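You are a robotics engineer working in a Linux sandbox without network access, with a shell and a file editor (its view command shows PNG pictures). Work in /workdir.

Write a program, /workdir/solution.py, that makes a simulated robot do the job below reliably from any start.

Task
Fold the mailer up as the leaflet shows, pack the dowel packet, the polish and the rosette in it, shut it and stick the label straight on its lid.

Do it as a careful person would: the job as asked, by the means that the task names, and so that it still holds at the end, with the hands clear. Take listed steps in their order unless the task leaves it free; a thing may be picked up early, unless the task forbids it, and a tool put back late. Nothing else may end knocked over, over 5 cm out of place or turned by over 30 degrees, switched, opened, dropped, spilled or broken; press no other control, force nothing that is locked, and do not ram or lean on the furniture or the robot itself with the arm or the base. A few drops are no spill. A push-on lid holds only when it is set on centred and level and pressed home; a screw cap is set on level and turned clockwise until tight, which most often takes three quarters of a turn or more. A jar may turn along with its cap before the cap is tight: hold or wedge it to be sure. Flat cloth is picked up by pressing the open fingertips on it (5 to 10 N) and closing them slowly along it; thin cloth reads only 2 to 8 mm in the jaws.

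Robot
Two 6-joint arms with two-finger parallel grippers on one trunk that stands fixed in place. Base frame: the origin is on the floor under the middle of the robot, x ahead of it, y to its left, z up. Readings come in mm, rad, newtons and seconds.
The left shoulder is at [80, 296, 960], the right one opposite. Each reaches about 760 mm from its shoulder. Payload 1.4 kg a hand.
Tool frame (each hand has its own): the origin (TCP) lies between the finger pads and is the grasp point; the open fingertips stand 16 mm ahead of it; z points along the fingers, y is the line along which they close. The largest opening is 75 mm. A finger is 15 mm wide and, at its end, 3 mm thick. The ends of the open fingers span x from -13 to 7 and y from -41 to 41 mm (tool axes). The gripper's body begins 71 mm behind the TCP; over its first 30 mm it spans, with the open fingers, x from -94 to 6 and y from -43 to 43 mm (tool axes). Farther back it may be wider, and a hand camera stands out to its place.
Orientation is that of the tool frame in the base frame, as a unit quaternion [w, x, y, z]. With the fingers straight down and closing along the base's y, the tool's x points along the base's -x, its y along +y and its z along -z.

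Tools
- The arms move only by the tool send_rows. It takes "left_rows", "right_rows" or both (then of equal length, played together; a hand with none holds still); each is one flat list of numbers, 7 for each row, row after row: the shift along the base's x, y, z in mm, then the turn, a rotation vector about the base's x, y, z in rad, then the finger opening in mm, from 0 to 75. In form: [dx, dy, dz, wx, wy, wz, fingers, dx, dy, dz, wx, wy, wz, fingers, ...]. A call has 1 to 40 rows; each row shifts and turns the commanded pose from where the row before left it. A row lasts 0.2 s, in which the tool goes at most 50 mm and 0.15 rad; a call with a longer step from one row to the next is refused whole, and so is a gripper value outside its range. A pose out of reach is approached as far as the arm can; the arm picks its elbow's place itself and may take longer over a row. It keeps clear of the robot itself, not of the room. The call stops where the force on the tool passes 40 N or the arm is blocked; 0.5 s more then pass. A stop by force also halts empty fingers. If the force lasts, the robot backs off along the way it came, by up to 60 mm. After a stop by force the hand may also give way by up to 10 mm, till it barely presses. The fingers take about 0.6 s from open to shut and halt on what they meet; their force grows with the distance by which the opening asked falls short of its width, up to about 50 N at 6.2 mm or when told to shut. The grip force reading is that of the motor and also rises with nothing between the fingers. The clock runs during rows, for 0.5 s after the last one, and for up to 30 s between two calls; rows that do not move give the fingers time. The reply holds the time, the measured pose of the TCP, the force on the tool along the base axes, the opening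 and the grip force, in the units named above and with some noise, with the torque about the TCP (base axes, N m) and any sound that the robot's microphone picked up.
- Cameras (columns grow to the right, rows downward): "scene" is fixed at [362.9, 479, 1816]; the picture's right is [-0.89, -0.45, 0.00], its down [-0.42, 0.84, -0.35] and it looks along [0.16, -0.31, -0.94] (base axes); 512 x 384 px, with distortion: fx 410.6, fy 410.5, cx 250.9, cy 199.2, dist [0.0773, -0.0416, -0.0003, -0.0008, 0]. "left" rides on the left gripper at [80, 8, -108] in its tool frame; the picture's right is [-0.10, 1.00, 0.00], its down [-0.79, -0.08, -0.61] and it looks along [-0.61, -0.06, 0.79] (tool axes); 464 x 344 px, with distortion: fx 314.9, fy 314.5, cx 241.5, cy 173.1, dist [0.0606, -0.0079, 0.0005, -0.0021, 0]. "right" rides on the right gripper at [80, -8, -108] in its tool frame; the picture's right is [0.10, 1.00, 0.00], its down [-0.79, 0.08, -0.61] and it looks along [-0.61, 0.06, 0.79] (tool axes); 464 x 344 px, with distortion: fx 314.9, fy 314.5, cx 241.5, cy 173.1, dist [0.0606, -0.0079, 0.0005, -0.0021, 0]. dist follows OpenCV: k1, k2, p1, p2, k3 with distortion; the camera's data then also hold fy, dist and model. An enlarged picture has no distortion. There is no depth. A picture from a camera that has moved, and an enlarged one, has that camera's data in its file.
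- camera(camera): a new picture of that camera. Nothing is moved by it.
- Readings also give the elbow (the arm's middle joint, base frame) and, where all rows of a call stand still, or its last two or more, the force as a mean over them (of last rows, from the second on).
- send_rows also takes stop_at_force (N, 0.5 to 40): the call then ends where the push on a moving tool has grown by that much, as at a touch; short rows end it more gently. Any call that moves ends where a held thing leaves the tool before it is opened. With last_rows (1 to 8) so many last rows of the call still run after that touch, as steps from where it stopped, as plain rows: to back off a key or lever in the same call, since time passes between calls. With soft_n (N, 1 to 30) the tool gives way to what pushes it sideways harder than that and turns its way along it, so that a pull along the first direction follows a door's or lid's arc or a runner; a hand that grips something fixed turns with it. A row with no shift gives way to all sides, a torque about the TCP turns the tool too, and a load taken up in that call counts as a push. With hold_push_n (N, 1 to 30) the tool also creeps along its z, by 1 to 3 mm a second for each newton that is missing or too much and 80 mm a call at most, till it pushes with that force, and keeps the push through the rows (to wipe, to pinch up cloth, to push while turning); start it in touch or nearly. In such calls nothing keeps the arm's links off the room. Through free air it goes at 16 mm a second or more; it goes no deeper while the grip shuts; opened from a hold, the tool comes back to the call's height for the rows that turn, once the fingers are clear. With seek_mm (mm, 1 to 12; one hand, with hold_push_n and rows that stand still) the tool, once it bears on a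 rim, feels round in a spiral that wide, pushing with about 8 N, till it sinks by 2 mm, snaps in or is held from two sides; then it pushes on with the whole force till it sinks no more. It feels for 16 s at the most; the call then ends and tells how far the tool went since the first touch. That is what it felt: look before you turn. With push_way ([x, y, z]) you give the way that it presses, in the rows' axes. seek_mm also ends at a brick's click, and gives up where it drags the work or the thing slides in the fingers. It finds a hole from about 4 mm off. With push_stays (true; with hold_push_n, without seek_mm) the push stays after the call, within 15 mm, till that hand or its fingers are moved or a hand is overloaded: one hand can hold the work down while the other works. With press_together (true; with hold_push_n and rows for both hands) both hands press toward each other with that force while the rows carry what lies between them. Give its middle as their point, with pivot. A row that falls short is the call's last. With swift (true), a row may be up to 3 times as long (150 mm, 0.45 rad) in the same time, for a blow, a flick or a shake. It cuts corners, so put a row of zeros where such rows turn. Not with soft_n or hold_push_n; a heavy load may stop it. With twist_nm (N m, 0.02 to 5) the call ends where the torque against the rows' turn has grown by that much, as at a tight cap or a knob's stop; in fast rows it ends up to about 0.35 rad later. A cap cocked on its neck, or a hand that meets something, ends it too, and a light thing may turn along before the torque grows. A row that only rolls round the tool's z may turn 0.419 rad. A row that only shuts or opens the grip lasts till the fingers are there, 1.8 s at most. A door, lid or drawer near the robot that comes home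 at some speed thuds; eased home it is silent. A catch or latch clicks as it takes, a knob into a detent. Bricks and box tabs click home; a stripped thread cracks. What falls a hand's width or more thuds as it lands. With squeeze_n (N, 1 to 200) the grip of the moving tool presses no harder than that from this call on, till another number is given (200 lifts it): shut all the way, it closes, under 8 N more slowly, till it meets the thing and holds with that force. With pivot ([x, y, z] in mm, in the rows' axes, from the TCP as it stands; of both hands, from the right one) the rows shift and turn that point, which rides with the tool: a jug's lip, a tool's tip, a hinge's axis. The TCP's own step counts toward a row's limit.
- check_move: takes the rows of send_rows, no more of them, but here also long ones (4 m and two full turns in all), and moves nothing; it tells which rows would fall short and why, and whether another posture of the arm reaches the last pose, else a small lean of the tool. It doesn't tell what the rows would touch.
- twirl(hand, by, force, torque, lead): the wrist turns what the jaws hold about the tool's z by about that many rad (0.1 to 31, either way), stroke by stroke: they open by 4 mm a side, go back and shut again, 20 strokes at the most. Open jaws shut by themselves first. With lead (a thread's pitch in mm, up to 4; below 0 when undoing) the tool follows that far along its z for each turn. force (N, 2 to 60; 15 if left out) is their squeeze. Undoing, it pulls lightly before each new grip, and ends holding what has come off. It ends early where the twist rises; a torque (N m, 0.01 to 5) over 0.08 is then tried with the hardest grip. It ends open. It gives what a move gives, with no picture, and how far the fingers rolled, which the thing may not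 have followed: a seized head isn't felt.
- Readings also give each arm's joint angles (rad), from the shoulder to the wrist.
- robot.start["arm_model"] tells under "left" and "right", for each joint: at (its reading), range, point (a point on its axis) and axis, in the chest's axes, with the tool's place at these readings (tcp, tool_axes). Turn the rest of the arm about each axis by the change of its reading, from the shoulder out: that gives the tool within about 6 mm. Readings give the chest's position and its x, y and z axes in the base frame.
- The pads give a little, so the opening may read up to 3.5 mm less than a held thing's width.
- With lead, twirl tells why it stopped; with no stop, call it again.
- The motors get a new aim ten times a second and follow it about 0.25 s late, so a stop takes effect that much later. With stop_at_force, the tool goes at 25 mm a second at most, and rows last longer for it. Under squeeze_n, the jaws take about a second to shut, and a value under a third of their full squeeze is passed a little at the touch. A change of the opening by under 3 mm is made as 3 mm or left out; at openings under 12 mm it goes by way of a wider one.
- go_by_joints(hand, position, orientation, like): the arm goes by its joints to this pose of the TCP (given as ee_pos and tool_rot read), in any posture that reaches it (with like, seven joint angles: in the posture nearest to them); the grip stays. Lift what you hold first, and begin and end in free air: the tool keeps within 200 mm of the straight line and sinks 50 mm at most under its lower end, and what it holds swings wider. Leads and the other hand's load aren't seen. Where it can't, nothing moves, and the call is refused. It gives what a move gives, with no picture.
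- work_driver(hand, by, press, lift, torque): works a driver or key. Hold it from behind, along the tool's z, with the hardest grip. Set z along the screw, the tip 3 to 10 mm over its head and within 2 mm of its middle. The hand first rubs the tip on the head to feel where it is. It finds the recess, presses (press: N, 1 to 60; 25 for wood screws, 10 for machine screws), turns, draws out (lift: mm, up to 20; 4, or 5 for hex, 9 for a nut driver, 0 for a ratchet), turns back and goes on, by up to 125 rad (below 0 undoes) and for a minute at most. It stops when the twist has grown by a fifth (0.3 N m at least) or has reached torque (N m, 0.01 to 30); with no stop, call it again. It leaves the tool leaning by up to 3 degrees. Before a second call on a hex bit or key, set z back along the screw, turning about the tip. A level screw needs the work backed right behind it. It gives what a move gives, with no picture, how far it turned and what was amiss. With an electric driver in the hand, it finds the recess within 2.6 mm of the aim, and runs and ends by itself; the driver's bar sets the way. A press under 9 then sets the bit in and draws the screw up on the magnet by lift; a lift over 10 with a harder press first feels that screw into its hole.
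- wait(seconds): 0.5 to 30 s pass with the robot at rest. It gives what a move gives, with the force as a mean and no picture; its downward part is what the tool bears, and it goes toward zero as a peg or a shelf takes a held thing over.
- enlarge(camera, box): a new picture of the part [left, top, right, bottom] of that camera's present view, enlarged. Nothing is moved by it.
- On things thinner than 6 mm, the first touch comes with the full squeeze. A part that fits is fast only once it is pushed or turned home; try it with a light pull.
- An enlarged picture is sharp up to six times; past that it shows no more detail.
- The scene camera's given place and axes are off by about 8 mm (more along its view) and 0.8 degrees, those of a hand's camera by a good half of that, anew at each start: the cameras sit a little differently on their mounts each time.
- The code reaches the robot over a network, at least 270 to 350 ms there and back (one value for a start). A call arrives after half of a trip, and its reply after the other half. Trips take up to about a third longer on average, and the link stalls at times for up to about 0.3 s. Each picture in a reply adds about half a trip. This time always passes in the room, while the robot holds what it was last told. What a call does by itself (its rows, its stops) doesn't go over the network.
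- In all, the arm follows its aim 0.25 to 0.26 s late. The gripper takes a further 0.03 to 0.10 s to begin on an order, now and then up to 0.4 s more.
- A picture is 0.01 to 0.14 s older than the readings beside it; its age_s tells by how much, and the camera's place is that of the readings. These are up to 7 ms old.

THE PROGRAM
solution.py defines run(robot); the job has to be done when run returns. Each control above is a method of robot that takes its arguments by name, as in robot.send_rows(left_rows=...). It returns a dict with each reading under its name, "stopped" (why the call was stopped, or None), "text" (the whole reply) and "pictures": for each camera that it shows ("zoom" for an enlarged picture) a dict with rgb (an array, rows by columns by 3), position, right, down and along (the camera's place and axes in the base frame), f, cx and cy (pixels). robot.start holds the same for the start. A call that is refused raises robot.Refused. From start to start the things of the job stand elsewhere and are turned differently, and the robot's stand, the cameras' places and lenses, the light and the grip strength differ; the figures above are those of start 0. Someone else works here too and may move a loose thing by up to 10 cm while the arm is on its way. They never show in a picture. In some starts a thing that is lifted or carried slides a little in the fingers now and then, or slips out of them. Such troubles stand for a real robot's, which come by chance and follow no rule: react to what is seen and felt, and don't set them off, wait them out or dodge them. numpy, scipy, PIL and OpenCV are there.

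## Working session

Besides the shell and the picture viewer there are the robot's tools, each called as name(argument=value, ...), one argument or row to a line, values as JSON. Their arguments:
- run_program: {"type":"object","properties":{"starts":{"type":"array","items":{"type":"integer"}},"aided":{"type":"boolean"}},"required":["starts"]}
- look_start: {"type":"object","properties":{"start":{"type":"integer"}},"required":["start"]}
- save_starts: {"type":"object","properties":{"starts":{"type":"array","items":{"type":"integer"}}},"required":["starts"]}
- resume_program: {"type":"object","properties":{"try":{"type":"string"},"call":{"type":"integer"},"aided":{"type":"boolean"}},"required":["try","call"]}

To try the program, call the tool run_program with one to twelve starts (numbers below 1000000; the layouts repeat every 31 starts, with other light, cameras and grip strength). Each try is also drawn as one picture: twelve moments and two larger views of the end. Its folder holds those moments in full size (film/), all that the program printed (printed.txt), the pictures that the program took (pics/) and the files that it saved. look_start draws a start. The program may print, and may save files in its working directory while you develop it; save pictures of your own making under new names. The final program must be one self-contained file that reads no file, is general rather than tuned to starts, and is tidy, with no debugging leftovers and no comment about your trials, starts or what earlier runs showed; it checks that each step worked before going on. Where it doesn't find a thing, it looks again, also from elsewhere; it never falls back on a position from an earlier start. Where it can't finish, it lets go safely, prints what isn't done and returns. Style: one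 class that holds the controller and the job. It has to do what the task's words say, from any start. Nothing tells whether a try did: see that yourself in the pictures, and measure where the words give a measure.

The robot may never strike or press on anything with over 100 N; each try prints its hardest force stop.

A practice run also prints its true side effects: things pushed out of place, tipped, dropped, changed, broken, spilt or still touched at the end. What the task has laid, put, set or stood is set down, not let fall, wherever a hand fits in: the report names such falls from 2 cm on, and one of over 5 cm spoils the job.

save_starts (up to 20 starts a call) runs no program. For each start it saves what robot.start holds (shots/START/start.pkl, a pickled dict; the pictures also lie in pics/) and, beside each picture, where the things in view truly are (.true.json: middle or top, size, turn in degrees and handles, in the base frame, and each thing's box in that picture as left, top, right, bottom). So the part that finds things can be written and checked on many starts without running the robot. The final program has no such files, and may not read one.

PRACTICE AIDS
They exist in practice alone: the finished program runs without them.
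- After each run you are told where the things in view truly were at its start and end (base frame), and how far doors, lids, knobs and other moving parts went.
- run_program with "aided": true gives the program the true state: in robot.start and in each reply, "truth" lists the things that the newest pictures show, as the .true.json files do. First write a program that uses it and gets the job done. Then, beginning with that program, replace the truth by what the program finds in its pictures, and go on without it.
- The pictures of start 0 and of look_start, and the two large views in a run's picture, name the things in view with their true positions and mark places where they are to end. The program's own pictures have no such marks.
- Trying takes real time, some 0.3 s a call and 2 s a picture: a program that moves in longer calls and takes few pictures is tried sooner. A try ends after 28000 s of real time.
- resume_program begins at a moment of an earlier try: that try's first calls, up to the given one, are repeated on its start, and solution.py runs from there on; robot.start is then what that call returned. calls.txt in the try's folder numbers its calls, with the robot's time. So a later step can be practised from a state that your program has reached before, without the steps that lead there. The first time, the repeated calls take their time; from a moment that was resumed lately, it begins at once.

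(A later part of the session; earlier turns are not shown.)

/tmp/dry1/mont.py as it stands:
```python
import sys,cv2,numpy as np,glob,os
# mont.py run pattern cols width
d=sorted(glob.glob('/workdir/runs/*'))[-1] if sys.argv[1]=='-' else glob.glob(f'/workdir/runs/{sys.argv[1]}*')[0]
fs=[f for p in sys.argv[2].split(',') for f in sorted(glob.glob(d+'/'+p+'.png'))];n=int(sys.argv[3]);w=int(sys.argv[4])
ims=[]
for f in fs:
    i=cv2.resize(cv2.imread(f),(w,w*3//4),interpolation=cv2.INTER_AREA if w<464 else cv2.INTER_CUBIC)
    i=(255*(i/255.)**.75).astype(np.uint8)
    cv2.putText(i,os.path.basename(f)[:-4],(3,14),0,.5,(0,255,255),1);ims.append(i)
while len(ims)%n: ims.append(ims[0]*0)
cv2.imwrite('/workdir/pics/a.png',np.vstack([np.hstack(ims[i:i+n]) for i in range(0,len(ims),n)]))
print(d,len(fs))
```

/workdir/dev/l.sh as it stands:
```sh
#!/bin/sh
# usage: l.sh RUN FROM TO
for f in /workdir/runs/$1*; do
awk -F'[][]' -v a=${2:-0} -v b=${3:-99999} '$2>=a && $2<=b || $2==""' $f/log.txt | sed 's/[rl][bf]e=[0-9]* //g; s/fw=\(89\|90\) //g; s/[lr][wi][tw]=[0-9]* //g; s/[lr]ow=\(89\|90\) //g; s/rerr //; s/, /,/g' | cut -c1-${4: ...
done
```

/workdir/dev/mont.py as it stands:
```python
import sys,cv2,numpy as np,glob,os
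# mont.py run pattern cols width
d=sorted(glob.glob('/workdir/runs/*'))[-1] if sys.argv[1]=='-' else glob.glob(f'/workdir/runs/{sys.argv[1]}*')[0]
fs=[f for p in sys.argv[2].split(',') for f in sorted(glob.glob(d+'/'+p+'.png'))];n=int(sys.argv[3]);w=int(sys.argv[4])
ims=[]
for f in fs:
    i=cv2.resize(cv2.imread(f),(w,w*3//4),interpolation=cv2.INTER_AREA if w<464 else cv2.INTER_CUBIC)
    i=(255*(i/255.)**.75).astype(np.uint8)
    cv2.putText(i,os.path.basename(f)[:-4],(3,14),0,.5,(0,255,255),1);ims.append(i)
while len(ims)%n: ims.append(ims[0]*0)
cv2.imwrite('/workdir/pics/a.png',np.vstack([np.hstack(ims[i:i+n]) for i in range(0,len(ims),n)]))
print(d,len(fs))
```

```bash
cd /workdir/dev; f(){ ./l.sh 098_start$1 $2 $3 130 | grep "touch\|rubbed\|spy\|slid\|refine" | sed 's/ err.*g / g /; s/ l tipM//' | tr '\n' ' '; echo; }; f 55 78 95; f 55 96 115; f 55 116 132; f 52 56 76; f 52 97 117;f 52 118 137; f 49 56 76; f 49 98 116; f 42 80 99; cat src/50_plan.py
```

```text
[80] refine left [1.0,2.3,1.2] 91.0 93 [83] touch [-50.4,0.7,7.5] g 59.8 [84] rubbed [-54.6,-2.0,8.3] g 59.8 [85] spy [-84.9,0.2,3.7] yaw 0.6 38.0 40 [86] rubbed [-64.4,-2.7,7.0] g 59.8 [87] spy [-97.1,-0.4,2.4] yaw 0.9 39.0 54 [88] rubbed [-71.1,-2.9,7.0] g 59.8 [89] spy [-102.0,-0.7,2.3] yaw 1.9 39.8 60 [90] rubbed [-82.5,-2.5,6.9] g 59.8 [91] spy [-97.8,-0.9,2.4] yaw 3.4 36.1 56   File "/workdir/dev/job.py",line 1379,in refine 
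[97] refine left [-1.6,1.4,-0.8] 70.1 76 [103] touch [104.7,4.4,11.8] g 59.8 [104] rubbed [110.0,2.8,12.2] g 59.8 [105] spy [76.5,4.2,3.1] yaw 0.3 91.2 97 [106] rubbed [118.5,1.8,12.4] g 59.8 [107] spy [78.3,3.7,3.1] yaw -0.1 91.7 98 [108] rubbed [127.6,0.3,12.6] g 59.8 [109] spy [80.0,3.3,3.2] yaw -0.4 86.2 93 [110] rubbed [136.7,0.2,12.6] g 59.8 [111] spy [81.7,2.9,3.3] yaw -0.8 86.2 93   File "/workdir/dev/job.py",line 1379,in refine 
[117] refine left [0.6,2.5,1.6] 87.1 93 [120] touch [-50.5,-1.7,7.6] g 59.8 [121] rubbed [-53.5,-5.7,8.8] g 59.8 [122] spy [-81.4,-4.2,3.8] yaw 0.5 41.0 41 [123] rubbed [-62.3,-6.2,8.7] g 59.8 [124] spy [-95.6,-4.7,3.5] yaw 1.5 44.1 62 [125] rubbed [-70.3,-8.0,8.6] g 59.8 [126] spy [-87.3,-7.1,4.1] yaw 2.2 49.1 53 [127] rubbed [-76.7,-7.0,8.9] g 59.8 [128] spy [-89.5,-7.2,4.1] yaw 3.1 49.2 54   File "/workdir/dev/job.py",line 1379,in refine 
[58] refine left [0.6,-0.8,-0.2] 58.5 69 [64] touch [-49.6,-2.1,6.8] g 60.0 [65] rubbed [-61.1,0.6,6.8] g 60.0 [66] spy [-90.4,-1.4,2.8] yaw 0.8 14.3 26 [67] rubbed [-64.4,0.4,5.1] g 59.7 [68] spy [-82.2,0.3,-0.0] yaw 1.5 12.6 16 [69] rubbed [-70.5,1.5,5.5] g 59.7 [70] spy [-85.5,-0.9,0.9] yaw 2.3 15.9 21 [71] rubbed [-82.9,2.9,5.2] g 60.0 [72] spy [-98.1,-1.2,0.3] yaw 2.4 11.2 46 
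[99] refine left [0.6,3.0,1.5] 87.1 90 [105] touch [-49.5,0.3,8.7] g 59.7 [106] rubbed [-53.8,-1.4,9.1] g 59.7 [107] spy [-85.2,0.1,4.3] yaw 0.2 44.4 46 [108] rubbed [-64.3,-2.2,8.0] g 59.7 [109] spy [-95.4,-0.8,3.3] yaw 1.2 47.0 63 [110] rubbed [-72.6,-2.4,7.8] g 60.0 [111] spy [-88.0,-1.1,3.5] yaw 2.0 44.7 47 [112] rubbed [-82.9,-1.4,7.4] g 60.0 [113] spy [-97.9,-1.4,3.2] yaw 3.4 43.6 66 
[119] refine left [0.3,3.0,1.8] 88.8 92 [125] touch [-49.0,3.6,8.7] g 59.7 [126] rubbed [-53.9,0.7,9.3] g 60.0 [127] spy [-85.0,2.3,4.6] yaw -0.0 41.0 48 [128] rubbed [-65.7,1.2,7.8] g 60.0 [129] spy [-97.2,2.0,3.3] yaw 1.0 41.1 64 [130] rubbed [-72.8,1.2,7.7] g 60.0 [131] spy [-88.9,1.6,3.3] yaw 2.0 41.2 51 [132] rubbed [-82.2,0.7,7.6] g 60.0 [133] spy [-98.2,1.2,3.0] yaw 3.1 39.2 64 
[58] refine left [-1.4,-0.7,0.3] 101.6 125 [64] touch [107.4,-2.5,13.9] g 59.8 [65] rubbed [110.9,-1.2,13.5] g 60.1 [66] spy [77.8,-1.3,3.7] yaw -0.6 84.8 111 [67] rubbed [118.8,-0.8,13.5] g 60.1 [68] spy [78.9,-1.3,3.9] yaw -0.8 80.5 105 [69] rubbed [125.2,-0.6,13.7] g 60.1 [70] spy [79.6,-1.4,3.7] yaw -1.2 85.1 106 [71] rubbed [128.2,0.1,13.0] g 60.1 [72] spy [80.7,-1.2,3.8] yaw -0.9 82.2 104     self.slide(*leg)   File "/workdir/dev/job.py",line 2324,in slide     start += self.touch_down(hand,start,3)   File "/workdir/dev/job.py",line 2032,in touch_down 
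[100] refine left [1.8,1.8,2.1] 97.9 101 [104] touch [-50.1,1.5,8.3] g 59.8 [105] rubbed [-55.2,-1.6,8.3] g 59.8 [106] spy [-85.7,0.4,4.2] yaw 0.1 47.3 54 [107] rubbed [-63.7,-2.1,7.8] g 59.9 [108] spy [-96.5,-0.2,3.4] yaw 0.7 46.6 72 [109] rubbed [-72.4,-1.7,7.1] g 59.8 [110] spy [-86.4,-0.2,3.4] yaw 1.8 41.6 53 [111] rubbed [-81.6,-2.1,7.0] g 59.9 [112] spy [-97.0,-1.7,2.3] yaw 3.3 44.3 72     self.slide(*leg)   File "/workdir/dev/job.py",line 2324,in slide     start += self.touch_down(hand,start,3)   File "/workdir/dev/job.py",line 2032,in touch_down 
[82] refine left [1.0,3.4,2.2] 91.0 93 [85] touch [-49.4,-0.5,7.7] g 59.8 [86] rubbed [-57.4,-1.7,7.0] g 60.0 [87] spy [-85.7,-0.9,2.4] yaw 0.8 49.0 49 [88] rubbed [-61.8,-2.3,7.5] g 59.8 [89] spy [-95.6,-1.1,2.7] yaw 0.7 47.0 62 [90] rubbed [-71.8,-2.3,7.2] g 60.0 [91] spy [-86.5,-1.5,2.7] yaw 2.0 51.0 51 [92] rubbed [-80.7,-2.2,7.0] g 60.0 [93] spy [-95.7,-1.8,2.4] yaw 3.8 47.8 66     self.slide(*leg)   File "/workdir/dev/job.py",line 2324,in slide     self.spy(hand)   File "/workdir/dev/wrap.py",line 77,in spy 

    # ---------------------------------------------------------------- planning

    def lay_out(self, angles, creases, script, choices, *holds):
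        """All ways to work on some creases, one for each (drawback, settings), and all holds for the other hand.

        Ways in which the fingers come near card that these creases do not carry count as worse."""
        ways = [script(*settings) for _, *settings in choices]
        cards = [card_points({**angles, **s["folds"]}) for s in ways[0]]
        work = {key: np.array([[s[key] for s in way] for way in ways], float) for key in ("tip", "R", "opening", "force")}
        gap, carried = np.full(len(ways), 7.0), np.any([RIDES[name] for name in creases], 0)[SOURCE]
        for i, card in enumerate(cards):
            card = cKDTree(card[~carried & (card[:, 2] > 2 * CARD)])
            gap = np.minimum(gap, finger_gap(card, *(work[key][:, i] for key in ("tip", "R", "opening"))))
        return dict(work, settings=choices, ways=ways, cards=[cKDTree(card) for card in cards], hands=dict.fromkeys(SIDES, True),
                    cost=[choice[0] for choice in choices] + (7 - gap) ** 2, holds=holds and self.clear_of(holds, cards),
                    unheld=0, weight=1, gap=gap)

    @staticmethod
    def presses(areas, height=CARD, count=12000):
        """Ways to press on one of some areas, each given by its x and y limits and its drawback; and their level."""
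        rng = np.random.default_rng(1)
        opening = rng.choice((0.0, 36.0, 62.0), count)
        angles = rng.uniform((0, -58, -180), (360, 58, 180), (count, 3))
        angles[opening > 0, 2] = 0
        Rs = Rotation.from_euler("ZYZ", angles, degrees=True).as_matrix() @ DOWN
        area, half = np.array(areas, float)[rng.integers(len(areas), size=count)], np.abs(Rs[:, :2, 1].T * opening / 2).T
        low, high = np.sort(area[:, :4].reshape(-1, 2, 2)).transpose(2, 0, 1) + [half, -half]
        tips = np.c_[low + rng.random((count, 2)) * (high - low), height + sole(Rs)]
        holds = dict(tip=np.stack([tips, tips + 10 * Z - 35 * Rs[..., 2]], 1), R=np.stack([Rs, Rs], 1),
                     opening=np.c_[opening, opening], cost=np.abs(angles[:, 1]) / 15 + area[:, 4] + 2 * (opening == 0),
                     pressed=np.ones(count))
        return {key: value[(high >= low).all(1)] for key, value in holds.items()}, height + 6

    @staticmethod
    def clamps(sides=(), front=False, lid=None):
        """Ways to hold finished walls, or a lid with this frame by an edge, between the jaws; and their level."""
        if lid:
            found = [(lid[0] @ vec(s * 66, y, CARD / 2) + lid[1], -85 * R[:, 2], R, abs(slope - 35) / 10 + (165 - y) / 10)
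                     for s, y, slope, flip in product((1, -1), (145, 155, 165), range(15, 60, 10), (1, -1))
                     for R in [lid[0] @ tool_axes(vec(-s * cos(slope), -sin(slope), 0), flip * Z)] if R[2, 0] > 0 or y < 150]
        else:
            spots = [(vec(SIDES[side] * 89.7, y, 42), X) for side, y in product(sides, range(-30, 13, 6))]
            spots += [(vec(s * x, -51.6, 42), Y) for x in range(22, 65, 7) for s in (1, -1) if front]
            found = [(tip + up * Z, (28 - up) * Z - 40 * R[:, 2] * [1, 1, 0] if front else 25 * (Z - R[:, 2]), R, abs(lean) / 20 + up)
                     for (tip, across), up, lean, flip in product(spots, (0, 4) if front else (0,), range(-60, 61, 5), (1, -1))
                     for R in [pusher(across, 0, lean, flip)]]
        tips, backs, Rs, costs = (np.array(part) for part in zip(*found))
        return dict(tip=np.stack([tips, tips + backs], 1), R=np.stack([Rs, Rs], 1), opening=np.full((len(tips), 2), CLAMP),
                    cost=costs, pressed=0 * costs), 300 if lid else 60

    @staticmethod
    def props(count=12000):
        """Ways to stand the shut fingers against the back wall, so that they nudge the mailer ahead; and their level."""
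        x, z, *angles = np.random.default_rng(1).uniform((-45, 30, -60, -65, -180), (45, 48, 10, 65, 180), (count, 5)).T
        Rs = Rotation.from_euler("XYZ", np.transpose(angles), degrees=True).as_matrix() @ DOWN
        corner = sole(turn(X, 90) @ Rs)
        tips = np.c_[x, 50 + corner, z]
        return dict(tip=np.stack([tips, tips + 14 * Y - 35 * Rs[..., 2]], 1), R=np.stack([Rs, Rs], 1),
                    opening=np.zeros((count, 2)), cost=np.abs(x) / 8 + corner / 4, pressed=np.zeros(count)), 58

    @staticmethod
    def clear_of(kinds, cards):
        """Those of some kinds of holds that keep clear of the card as it moves, and of all of it above their level."""
        swept, clear = cKDTree(np.unique(np.concatenate(cards).round(), axis=0)), []
        moving = [card[np.abs(card - cards[0]).max(1) > 1] for card in cards]
        for holds, level in kinds:
            local = HAND[:, :3] + np.multiply.outer(holds["opening"][:, 0] / 2, HAND[:, 3])[..., None] * Y
            balls = holds["tip"][:, :, None] + (local @ holds["R"][:, 0].transpose(0, 2, 1))[:, None]
            gap = swept.query(balls, distance_upper_bound=80)[0] - CARD / 2 + TOUCH[:len(HAND)] - HAND[:, 4]
            avoided = cKDTree(np.concatenate(moving + [cards[0][cards[0][:, 2] > level]]))
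            fingers = avoided.query(balls[:, :, :22], distance_upper_bound=40)[0] - HAND[:22, 4]
            k = np.flatnonzero((gap.min((1, 2)) > 4) & (fingers.min((1, 2)) > 5))[:1400]
            if holds["opening"][0, 0] == CLAMP:
                k = k[finger_gap(cKDTree(cards[0]), holds["tip"][k, 0], holds["R"][k, 0], CLAMP) > 5]
            clear.append({key: value[k] for key, value in holds.items()})
        holds = {key: np.concatenate([holds[key] for holds in clear]) for key in clear[0]}
        return dict(holds, foot=holds["tip"][:, 0], cards=[swept, swept])

    def footing(self, options, M, origin):
        """How far inside the table's edge each option bears on the table."""
        if "foot" not in options:
            return np.full(M.shape[:-2] + (len(options["tip"]),), np.inf)
        return origin[..., :1] + M[..., 0, :] @ options["foot"].T - self.edge - 8

    def rate(self, hand, options, place, allowed=True):
        """The options that this hand can do at a place: their numbers, their room to spare and the arm's balls."""
        M, origin = box_frame(place)
        q, slack = self.solve(hand, origin + options["tip"] @ M.T, M @ options["R"])
        footing = self.footing(options, M, origin)
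        k = np.flatnonzero((slack.min(1) > 0.07) & (footing > 3) & allowed)
        balls, spare = self.balls(hand, q[k], options["opening"][k]), np.minimum(80 * slack[k].min(1), footing[k])
        for i, card in enumerate(options["cards"]):
            spare = np.minimum(spare, self.gaps(balls[:, i], card, place, touch=TOUCH).min(1))
        return k[spare > 3], spare[spare > 3], balls[spare > 3]

    def choose(self, work, place):
        """The best hand, way and hold for a piece of work at a place, or None."""
        holds, best, (M, origin) = work["holds"], dict(score=-np.inf), box_frame(place)
        for hand, allowed in work["hands"].items():
            k, spare, balls = self.rate(hand, work, place, allowed)
            if len(k) and holds:
                j, free, others = self.rate(OTHER[hand], holds, place)
                if not len(j):
                    continue
                first = np.argsort(holds["cost"][j] - np.minimum(free, 15))[:300]
                j, free, others = j[first], free[first], others[first]
                q = self.solve(OTHER[hand], origin + holds["tip"][j, 0] @ M.T, M @ holds["R"][j, 0])[0]
                give, hardest = self.pressing(OTHER[hand], q)
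            merits = np.minimum(spare, 15) - work["cost"][k]
            for i in np.argsort(-merits)[:12]:
                plan = dict(settings=work["settings"][k[i]], hand=hand, way=work["ways"][k[i]], score=merits[i])
                if merits[i] <= best["score"]:
                    break
                if not holds:
                    best = plan
                    continue
                path = balls[i, work["unheld"]:]
                apart = np.minimum(gaps_between(others[:, 0], path).min(1) - 6, free)
                pressed = holds["pressed"][j]
                press = pressed * needed_press(holds["tip"][j, 0], holds["opening"][j, 0], work["tip"][k[i]], work["force"][k[i]])
                force = pressed * np.minimum(np.clip(1.7 * press, 15, 22), hardest)
                scores = merits[i] + np.minimum(apart, 15) - 15 - holds["cost"][j] - np.maximum(press - 0.55 * force, 0)
                scores[(apart < 3) | (press > 1.1 * force)] = -np.inf
                for n in np.argsort(-scores)[:8]:
                    if scores[n] <= best["score"]:
                        break
                    hold = [stop(tip, holds["R"][j[n], 0], holds["opening"][j[n], 0]) for tip in holds["tip"][j[n]]]
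                    # The robot keeps the arms clear of itself as they are commanded, not as they stand.
                    sunk = self.balls(OTHER[hand], q[n] + force[n] * give[n], 0.0)
                    if np.minimum(self.clearance(sunk) - RADII, gaps_between(sunk, path))[22:UPPER_ARM].min() > 0:
                        best = dict(plan, hold=hold, press=force[n], score=scores[n])
        return best if "way" in best else None

    def pressing(self, hand, q):
        """For many postures: how far the joints give for each newton that the tips press down, and the most they can press."""
        tips = self.balls(hand, q[:, None] + 1e-3 * np.eye(7, 6), 0.0)[:, :, 0]
        J = 1e3 * (tips[:, :6] - tips[:, 6:])
        give = -J[..., 2] / STIFFNESS
        return give, (MOST_LAG - 24) / np.linalg.norm((give[..., None] * J).sum(1), axis=1)

    def handles(self):
        """Grips by which the mailer can be slid: a wall between the jaws, a finger in a slot or, once it is shut, a push."""
        angles, front = self.angles, self.angles["front wall"]
        if angles["lid"] + angles["back wall"] > 165:
            return [stop(22 * Z - push * (100.2, 58.6, 0), pusher(cross(push, Z), tilt, lean, flip), 60, force=push)
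                    for push, (tilt, lean, flip) in
                    product((X, -X, Y, -Y), ((0, 0, 1), (25, 0, 1), (-25, 0, 1), (0, 40, 1), (0, 40, -1)))]
        tilts = [0] * int(front > 60) + [90 - front] * int(35 < front < 70)
        fronts = [stop(placed(angles, "front wall", vec(x, -95, CARD / 2)) + 8 * R[:, 2], R, CLAMP)
                  for tilt, flip, (x, lean) in product(tilts, (-1, 1), ((-30, 0), (30, 25), (-30, -25), (30, 45), (-30, -45)))
                  for R in [pusher(Y, tilt, lean, flip)]]
        slope = sum(angles[name] for name in ("back wall", "lid", "tuck"))
        tucks = [stop(placed(angles, "tuck", vec(-lean / 2, 236, CARD / 2)), pusher(Y, slope - 90, lean, flip), 48)
                 for lean, flip in product((0, 30, -30, 55, -55), (-1, 1))
                 if 55 < slope < 135 and not any(locked(angles, side) for side in SIDES)]
        sides = [stop(vec(s * 89.7, y, z), pusher(X, 0, lean, flip), CLAMP) for (y, z, lean, flip), (side, s) in
                 product(((-14, 40, 40, -1), (-27, 40, 25, -1), (-12, 46, 25, 1), (0, 46, 30, 1)), SIDES.items())
                 if locked(angles, side)]
        slots = [stop((s * np.mean(SLOT[:2]) * X + flip * 31 * R[:, 1]) * [1, 1, 0] + sole(R, 60) * Z, R, 60, force=-(1.5 + way / 2) * Z)
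                 for (way, tilt), flip, (side, s) in product(((-1, 9), (-1, 22), (1, 20)), (-1, 1), SIDES.items())
                 for R in [pusher(way * s * X, tilt, 0, flip)] if not locked(angles, side)]
        card = card_points(pushed_back(angles))
        raised = cKDTree(np.r_[card[card[:, 2] > 2 * CARD], [1e3 * Z]])
        return [grip for grip in fronts + sides + tucks + slots
                if (raised.query(grip["tip"] + HAND[22:, :3] @ grip["R"].T)[0] > HAND[22:, 4] + 6).all()
                and finger_gap(raised, grip["tip"], grip["R"], grip["opening"]) > 5]

    def routes(self):
        """All places to which the mailer can be slid, what that costs, and a function that gives the legs there."""
        axes = [self.place[i] + step * np.arange(np.floor((low - self.place[i]) / step), (high - self.place[i]) / step + 1)
                for i, (low, high, step) in enumerate([(self.edge - 20, 580, 15), (-130, 440, 15)])]
        axes.append(self.place[2] + 7.5 * np.arange(48))
        cells = np.stack(np.meshgrid(*axes, indexing="ij"), -1)
        shape, cells = cells.shape[:3], cells.reshape(-1, 3)
        start = np.abs(cells - self.place).sum(1).argmin()
        Ms, origins = Rotation.from_euler("z", cells[:, 2:], degrees=True).as_matrix(), cells * [1, 1, 0] + TABLE * Z

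        card = card_points(self.angles)
        balance = Ms[:, 0] @ card.mean(0) + origins[:, 0] - self.edge
        clearance = np.minimum(balance - 20, 30)
        rim = np.concatenate([PANELS[name]["rim"] @ R.T + t for name, (R, t) in panel_frames(self.angles).items()])
        for point in rim[np.unique(np.round(rim / 20), axis=0, return_index=True)[1]]:
            clearance = np.minimum(clearance, self.clearance(Ms @ point + origins, STAND[1 + (point[2] < 25)]) - 3)
        valid = np.flatnonzero(clearance >= min(10, clearance[start] - 2))

        def within_reach(hand, grip, some):
            tips, Rs = origins[some] + Ms[some] @ grip["tip"], Ms[some] @ grip["R"]
            q, slack = self.solve(hand, tips, Rs)
            slack = np.minimum(slack, self.solve(hand, tips - 45 * Rs[..., 2], Rs)[1])
            k = (slack > 0.13) & (tips[:, 0] > self.edge + 45) if grip["force"][2] else slack > 0.08
            balls, some = self.balls(hand, q[k], grip["opening"]), some[k]
            wrist = (balls[:, len(HAND):][:, :3] - origins[some, None]) @ Ms[some]
            return some[(self.gaps(balls, touch=TOUCH).min(1) > 5) & (tree.query(wrist, distance_upper_bound=52)[0] > 52).all(1)]

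        tree, edges, grips = cKDTree(card_points(pushed_back(self.angles))), [], self.handles()
        modes = [(hand, grips[i]) for i in self.rng.permutation(len(grips)) for hand in sorted(SIDES.keys() - self.carried)]
        modes = sorted(modes, key=lambda mode: -len(within_reach(*mode, np.array([start]))))[:28]
        if not modes:
            raise Failure("the mailer offers no hold by which to slide it")
        size, number = len(cells), np.arange(len(cells)).reshape(shape)
        for m, (hand, grip) in enumerate(modes, 1):
            here, push = within_reach(hand, grip, valid), Ms[start] @ grip["force"]
            usable, taking = np.isin(number.ravel(), here), 300 - 200 * push[2] + grip["tip"][2] / 2 + 60 * grip["R"][2, 2]
            edges += [(here, here + m * size, np.full(len(here), taking)), (here + m * size, here, np.ones(len(here)))]
            for step in product((-1, 0, 1), repeat=3):
                if not any(step) or push[:2].any() and (step[2] or unit(vec(*step)) @ -push < 0.92):
                    continue
                there = np.roll(number, step, (0, 1, 2)).ravel()[here]
                ok = usable[there] & (np.abs(cells[there] - cells[here])[:, :2].max(1) < 16)
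                weight = np.linalg.norm(np.multiply(step, (15, 15, 20))) * (1 + (30 - clearance[there[ok]]) / 10)
                edges.append((here[ok] + m * size, there[ok] + m * size, weight))
        a, b, weight = (np.concatenate(part) for part in zip(*edges))
        cost, previous = dijkstra(csr_matrix((weight, (a, b)), ((len(modes) + 1) * size,) * 2), indices=start,
                                  return_predecessors=True)
        k = np.flatnonzero(np.isfinite(cost[:size]) & (clearance > 14) & (balance > 50))

        def first_leg(i):
            nodes = [k[i]]
            if k[i] == start:
                return None
            while nodes[0] != start:
                nodes.insert(0, previous[nodes[0]])
            nodes = np.array(nodes[1:])
            end = np.flatnonzero(nodes < size)[0]
            path = cells[nodes[:end] % size]
            path[:, 2] = np.unwrap(path[:, 2], period=360)
            return *modes[nodes[0] // size - 1], path

        return cells[k], cost[k] + 15 * (30 - clearance[k]), first_leg

    def best_place(self, works, places, costs):
        """The number of the place that suits the first piece of work and as many of the next as can be."""
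        def reach(hand, options, allowed=True):
            few = np.flatnonzero(np.broadcast_to(allowed, len(options["tip"])))
            few = few[((np.arange(41) + self.rng.random()) / 41 * len(few)).astype(int)]
            total, footing = 0, self.footing({key: options[key][few] for key in {"tip", "foot"} & set(options)}, Ms[going], origins[going])
            for n, firm in zip(few, footing.T > 8):
                tips = origins[going, None] + options["tip"][n, 1::3] @ Ms[going].swapaxes(1, 2)
                Rs = Ms[going, None] @ options["R"][n, 1::3]
                free = firm & (self.clearance(tips - 100 * Rs[..., 2]) > 50).all(1)
                total += np.clip(free * self.solve(hand, tips, Rs)[1].min(1) - 0.05, 0, 0.2)
            return total

        pool = self.rng.permutation(len(places))[:2500]
        Ms = Rotation.from_euler("z", places[pool, 2:], degrees=True).as_matrix()
        origins, ease, going = places[pool] * [1, 1, 0] + TABLE * Z, -costs[pool] / 1500, np.ones(len(pool), bool)
        for work in works:
            best = np.zeros(len(pool))
            for hand, allowed in work["hands"].items():
                held = 2 * reach(OTHER[hand], work["holds"]) if work["holds"] else 2
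                best[going] = np.maximum(best[going], np.minimum(reach(hand, work, allowed), held))
            going &= best > 0
            ease += work["weight"] * going * (2 + np.minimum(best, 2) / 2)
        tried, best, weights = [], (-np.inf, None), [work["weight"] * (1 if n else 3) for n, work in enumerate(works)]
        for i in pool[np.argsort(-ease)]:
            if len(tried) >= (40 if best[0] > 9 * sum(weights) else 120):
                break
            if any(np.abs(np.r_[places[i, :2] - p[:2], 3 * wrap(places[i, 2] - p[2])]).max() < 25 for p in tried):
                continue
            tried.append(places[i])
            total = -costs[i] / 150
            for n, work in enumerate(works):
                plan = total + 14 * sum(weights[n:]) > best[0] and self.choose(work, places[i])
                worth = 10 + min(plan["score"], 8) / 2 + min(plan["score"], 0) if plan else -np.inf
                if n and worth < 1:
                    break
                total += weights[n] * worth
            for miss in ((7, 7, 4), (-7, 7, -4), (7, -7, -4), (-7, -7, 4)):
                total -= 5 * (total > best[0] and not self.choose(works[0], places[i] + miss))
            if total > best[0]:
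                best = total, i
        self.note("best", best[0], len(works), len(tried))
        return best[1]
```

```bash
cd /workdir/dev; ls ../runs/098_start46/p014*.png ../runs/098_start46/p015*.png; python3 mont.py 098_start46 'p0148s,p0150?' 2 600; cat src/60_fold.py | sed -n 1,200p
```

```text
../runs/098_start46/p0142s.png
../runs/098_start46/p0148s.png
../runs/098_start46/p0150l.png
../runs/098_start46/p0151s.png
/workdir/runs/098_start46 2

    # ---------------------------------------------------------------- the ways of the fingers

    @staticmethod
    def base_area(xs=(-70, 70), ys=(-36, 36)):
        return [(*xs, *ys, 0)]

    @staticmethod
    def side_areas(angles):
        """Where the side walls can be held down while they lie flat."""
        return [(s * inner, s * outer, -38, 38, drawback) for side, s in SIDES.items()
                for inner, outer, drawback in ((105, 136, 2), (162, 190, 3))
                if angles[f"{side} outer wall"] < 4 and bend_of(angles, side) < 8]

    @staticmethod
    def scoop_way(name, across, tilt, lean, flip):
        """The pad of an open finger catches the far edge of a row of flat panels and lifts them round a crease."""
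        panel = PANELS[name]
        push, reach = -panel["out"], ROWS[name][1]
        R = pusher(push, tilt, lean, flip)
        hinge = (panel["hinge"] + across * panel["axis"] + flip * 35 * R[:, 1]) * [1, 1, 0] + sole(R, 70) * Z
        way = [stop(hinge - (reach + 5) * push + height * Z, R, 70) for height in (40, 0)]
        for angle in np.linspace(0, 42, 6):
            tipped = turn(panel["axis"], angle)
            force = tipped @ (5 * push + (angle > 0) * panel["moment"] / reach * Z)
            way.append(stop(hinge - reach * tipped @ push, R, 70, {name: angle}, force))
        return way

    def lift_work(self, angles, name):
        choices = [(abs(lean) / 8 + (tilt - 5) / 6, across, tilt, lean, flip) for across, tilt, lean, flip in
                   product((-27, 27), (5, 14), (-24, -12, 0, 12, 24), (1, -1))]
        work = self.lay_out(angles, [name], partial(self.scoop_way, name), choices, self.presses(self.base_area()))
        lower = -np.sign(work["R"][:, 1, 2, 1:2]) * 35 * work["R"][:, 1, :, 1]
        return dict(work, foot=work["tip"][:, 1] + lower)

    def crease_work(self, angles, side):
        """The shut fingers raise a side wall, bend its upper part over the ears and press that down outside them."""
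        s, names = SIDES[side], [f"{side} {part}" for part in ("outer wall", "wall top", "inner wall")]
        # The three creases' angles, the fingertips' distance from the last one, and their push.
        marks = [(92, 20, 6, 34, 1.5), (92, 38, 8, 36, 2), (92, 56, 10, 34, 2), (92, 72, 10, 28, 2), (90, 84, 10, 26, 2.5),
                 (74, 72, 8, 23, 1.5), (60, 84, 10, 22, 2), (46, 98, 10, 22, 2.5), (32, 110, 10, 22, 2.5),
                 (17, 122, 10, 22, 3), (2, 138, 10, 22, 3)]

        def script(across, tilt, lean, flip):
            way = self.swing_way(angles, names[0], 88, -s * across, (tilt, -10), lean, flip)
            R = pusher(-s * X, 17, lean, flip)
            for *folds, reach, push in marks:
                folds = dict(zip(names, folds))
                tip, normal = touching({**angles, **folds}, names[2], vec(s * (153 + reach), across, 0), R, 0)
                way.append(stop(tip, R, 0, folds, push * normal))
            return way + [stop(tip - 25 * normal, R), stop(tip - 25 * normal + 25 * s * X + 20 * Z, R)]

        choices = [(lean / 10 + (45 - tilt) / 5 + abs(y) / 12, y, tilt, -s * lean, flip) for y, tilt, lean, flip in
                   product((-24, -12, 0), (45, 35), (5, 15, 25, 35), (1, -1))]
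        return self.lay_out(angles, row_and_ears(side), script, choices, self.presses(self.base_area((-10 * s, -70 * s))))

    @staticmethod
    def swing_way(angles, name, top, across, tilts, lean, flip):
        """The shut fingers go under the end of a raised row of panels and push it round its first crease."""
        panel, rest, (last, length, near) = PANELS[name], angles.get(name, 0), ROWS[name]
        way = []
        for angle in rest + (top - rest) * np.linspace(0, 1, int((top - rest) / 14) + 3) ** 1.2:
            reach = np.interp(angle, (75, 120), (length - max(13, length / 17), near))
            point = (panel["hinge"] + across * panel["axis"] + reach * panel["out"]) * [1, 1, 0]
            chain = [n for n in PANELS[last]["chain"]
                     if name in PANELS[n]["chain"] and (point - PANELS[n]["hinge"]) @ panel["out"] > 0]
            R = pusher(-panel["out"], np.interp(angle, (45, 130), tilts), lean, flip)
            push = spring(name, rest, angle) / (reach + 3)
            folds = {**bowed(angles, chain[:-1], point, push), name: angle, **({"front wall": angle} if name == "base" else {})}
            tip, normal = touching({**angles, **folds}, chain[0], point, R, 0)
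            tip[2] = max(tip[2], 1.5 + sole(R))
            way.append(stop(tip, R, 0, folds, push * normal))
        first = way[0]
        outside = first["tip"] + np.interp(rest, (15, 60), (max(26, length / 10), 14)) * panel["out"] + 14 * max(-cos(rest), 0) * Z
        return [stop(outside + 45 * Z + 8 * panel["out"], first["R"]), stop(outside, first["R"])] + way

    def swing_work(self, angles, name, top, areas=None):
        areas = areas or self.side_areas(angles) + ([] if top > 130 else self.base_area())
        offsets = (-75, -30, 30, 75) if name == "front wall" else (-64, -30, 30, 64)
        choices = [(abs(lean) / 10 + abs(tilts[0] - 45) / 5, across, tilts, lean, flip) for across, tilts, lean, flip in
                   product(offsets, ((45, 45), (45, 20), (35, 0)), (-35, -15, 0, 15, 35), (1, -1))]
        return self.lay_out(angles, [name], partial(self.swing_way, angles, name, top), choices, self.presses(areas))

    def tip_work(self, angles):
        """No finger gets under the short front wall, so that is held down while all the rest is tipped up by its far end."""
        work = self.swing_work(angles, "base", 64, [(s * 16, s * 82, -92, -66, 0) for s in (1, -1)] + [(-70, 70, -82, -66, 0)])
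        return dict(work, force=0 * work["force"])

    @staticmethod
    def upright(angles):
        """How far the back wall may rise without bringing the wings into the way of a side wall that is still straight."""
        straight = any(bend_of(angles, side) < 55 for side in SIDES)
        return max(89 - 0.53 * angles["lid"], 80) if straight else 90

    def lean_work(self, angles):
        """A back wall that has risen too far is pushed back by way of its lid."""
        def script(across, tilt, lean, flip):
            R, way = pusher(Y, tilt, lean, flip), []
            for share in np.linspace(-0.1, 1, 6):
                folds = {"back wall": angles["back wall"] + share * (self.upright(angles) - 18 - angles["back wall"]),
                         "lid": angles["lid"] - 9 * share}
                tip, normal = touching({**angles, **folds}, "lid", vec(across, 185, CARD), R, 0)
                way.append(stop(tip, R, 0, folds, abs(share) * normal))
            return [stop(way[0]["tip"] - 12 * Y - back * R[:, 2], R) for back in (45, 0)] + way

        choices = [(abs(lean) / 10 + abs(across) / 40, across, tilt, lean, flip)
                   for across, tilt, lean, flip in product((-45, 0, 45), (35, 45, 55), (-30, -15, 0, 15, 30), (1, -1))]
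        return self.lay_out(angles, ["lid"], script, choices, self.presses(self.base_area() + self.side_areas(angles)))

    def upright_work(self, angles, name):
        """A creased wall that has been pushed back is pushed upright: the back wall by way of a wing of its lid."""
        if name == "front wall":
            return self.swing_work(angles, name, 93)

        def script(side, tilt, lean, flip):
            R, way = pusher(-Y, tilt, -SIDES[side] * lean, flip), []
            for angle in np.linspace(angles[name] - 3, self.upright(angles) + 1, 6):
                tip, normal = touching({**angles, name: angle}, f"{side} wing", vec(SIDES[side] * 106, 165, 0), R, 0)
                way.append(stop(tip, R, 0, {name: angle}, 0.4 * normal))
            return [stop(way[0]["tip"] + 10 * Y - back * R[:, 2], R) for back in (45, 0)] + way

        choices = [(abs(lean - 50) / 10, side, tilt, lean, flip)
                   for side, tilt, lean, flip in product(SIDES, (-10, 5, 20, 35), (20, 35, 50, 65), (1, -1))]
        return self.lay_out(angles, [name], script, choices, self.presses(self.base_area() + self.side_areas(angles)))

    @staticmethod
    def flap_way(angles, name, top, along, reach, lever, gives, slope, veer, roll):
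        """The shut fingers sweep an ear or a wing round toward the panel that bears it, which gives way a little."""
        panel, rest, wall = PANELS[name], angles[name], PANELS[name]["parent"]
        point, inward = vec(panel["hinge"][0], along, 0) + reach * panel["out"], -PANELS[wall]["out"]
        way = []
        for angle in np.linspace(rest, top, 10):
            give = np.interp(angle - rest, (0, 15), (0, 1)) * np.interp(angle, (20, 90, 150), gives)
            folds = {name: angle, wall: angles[wall] + give}
            R = tool_axes(-panel["out"] * cos(slope) - Z * sin(slope), inward) @ turn(Z, roll)
            R = turn(cross(panel["out"], inward), np.interp(angle, (30, 130), veer)) @ R
            tip, normal = touching({**angles, **folds}, name, point, R, 0)
            way.append(stop(tip, R, 0, folds, normal * spring(name, rest, angle) / lever))
        first = way[0]
        outside = first["tip"] + 10 * (panel["out"] * sin(rest) - inward * cos(rest))
        return [stop(outside - back * first["R"][:, 2], first["R"]) for back in (55, 0)] + way

    @staticmethod
    def flap_choices(slopes, veers):
        return [(abs(slope - slopes[2]) / 15 + abs(veer[0] - veers[0][0]) / 10 + (roll % 180 > 0), slope, veer, roll)
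                for slope, veer, roll in product(slopes, veers, range(0, 360, 45))]

    def ear_work(self, angles, name):
        script = partial(self.flap_way, angles, name, 158, 1.05 * PANELS[name]["hinge"][1], 31, 31, (6, 0, -10))
        choices = self.flap_choices((30, 42, 55, 70), ((0, 0), (0, 30), (-20, -20), (-20, 10), (15, 35)))
        return self.lay_out(angles, [name], script, choices, self.presses(self.base_area() + self.side_areas(angles)))

    def wing_work(self, angles, name):
        """The fingers come from the front and begin on the wing's edge, for the lid yields first to a push nearer in."""
        script = partial(self.flap_way, angles, name, 163, 149, 31, 26, (10, 0, -17))
        choices = self.flap_choices((15, 23, 31, 42), ((42, 42), (42, 25), (52, 52), (35, 55), (32, 32)))
        cards = [card_points({**pushed_back(angles), name: angle}) for angle in np.linspace(angles[name], 163, 10)]
        return dict(self.lay_out(angles, [name], script, choices), holds=self.clear_of([self.clamps(SIDES, True)], cards))

    def roll_work(self, angles, side):
        """One finger raises a creased side wall and backs it, while the other pushes its inner part over and down."""
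        s, names = SIDES[side], [f"{side} {part}" for part in ("outer wall", "wall top", "inner wall")]
        outer, top, inner = (angles[name] for name in names)
        # The two upper creases' angles, the pad's distance from the last one, the hand's least tilt, the push.
        steps = [*np.linspace((top, inner, 38, 10, 0), (80, 70, 43, 10, 2.2), 6),
                 (76, 86, 38, 5, 2.4), (68, 104, 32, 0, 2.4), (64, 116, 27, 0, 2.4)]

        def script(across, flatter, lean, flip):
            way, steep = [], np.interp(top + inner, (55, 80), (60, 50)) - flatter
            for angle in np.linspace(outer - 3, 89, 5):
                R = pusher(-s * X, np.interp(angle, (40, 80), (45, steep)), lean, flip)
                pad, normal = touching({**angles, names[0]: angle}, names[0], vec(s * 133, across, 0), R, -flip)
                way.append(stop(pad + flip * 37 * R[:, 1], R, 74, {names[0]: angle}, normal * (angle - outer) / 35))
            for *folds, reach, least, push in steps:
                folds, point = dict(zip(names, (89, *folds))), vec(s * (153 + reach), across, 0)
                x, _, z = placed({**angles, **folds}, names[2], point)
                slant = max(least, heading((96 - s * x, z - 41)))
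                R = pusher(-s * X, slant, lean, flip)
                pad, normal = touching({**angles, **folds}, names[2], point, R, flip)
                opening = (max(95 - s * pad[0], 0) + 1) / cos(slant)
                way.append(stop(pad - flip * opening / 2 * R[:, 1], R, opening, folds, normal * push - 2 * s * X))
            first = way[0]
            start = [stop(first["tip"] + 8 * s * X - back * first["R"][:, 2], first["R"], 74) for back in (50, 0)]
            return start + way + [stop(way[-1]["tip"] - 55 * R[:, 2], R, 24, folds)]

        choices = [(lean / 10 + abs(y) / 12 + flatter / 2, y, flatter, -s * lean, flip) for y, flatter, lean, flip in
                   product((-24, -12, 0, 12), (0, 5), (5, 15, 25, 35), (1, -1))]
        return self.lay_out(angles, row_and_ears(side), script, choices, self.presses(self.base_area((-10 * s, -70 * s))),
                            *[self.clamps([OTHER[side]])] * int(locked(angles, OTHER[side])))

    def tuck_work(self, angles, top):
        """While the other hand holds the lid, the shut fingers push the tuck round, at first by its edge."""
        rest = angles["tuck"]

        def script(across, tilt, lean, flip):
            R, way = pusher(Y, tilt, lean, flip), []
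            for angle in np.linspace(rest, top, 9):
                tip, normal = touching({**angles, "tuck": angle}, "tuck", vec(across, 237, 0), R, 0)
                way.append(stop(tip, R, 0, {"tuck": angle}, normal * spring("tuck", rest, angle) / 23))
            outside = way[0]["tip"] - 10 * unit(way[0]["force"])
```

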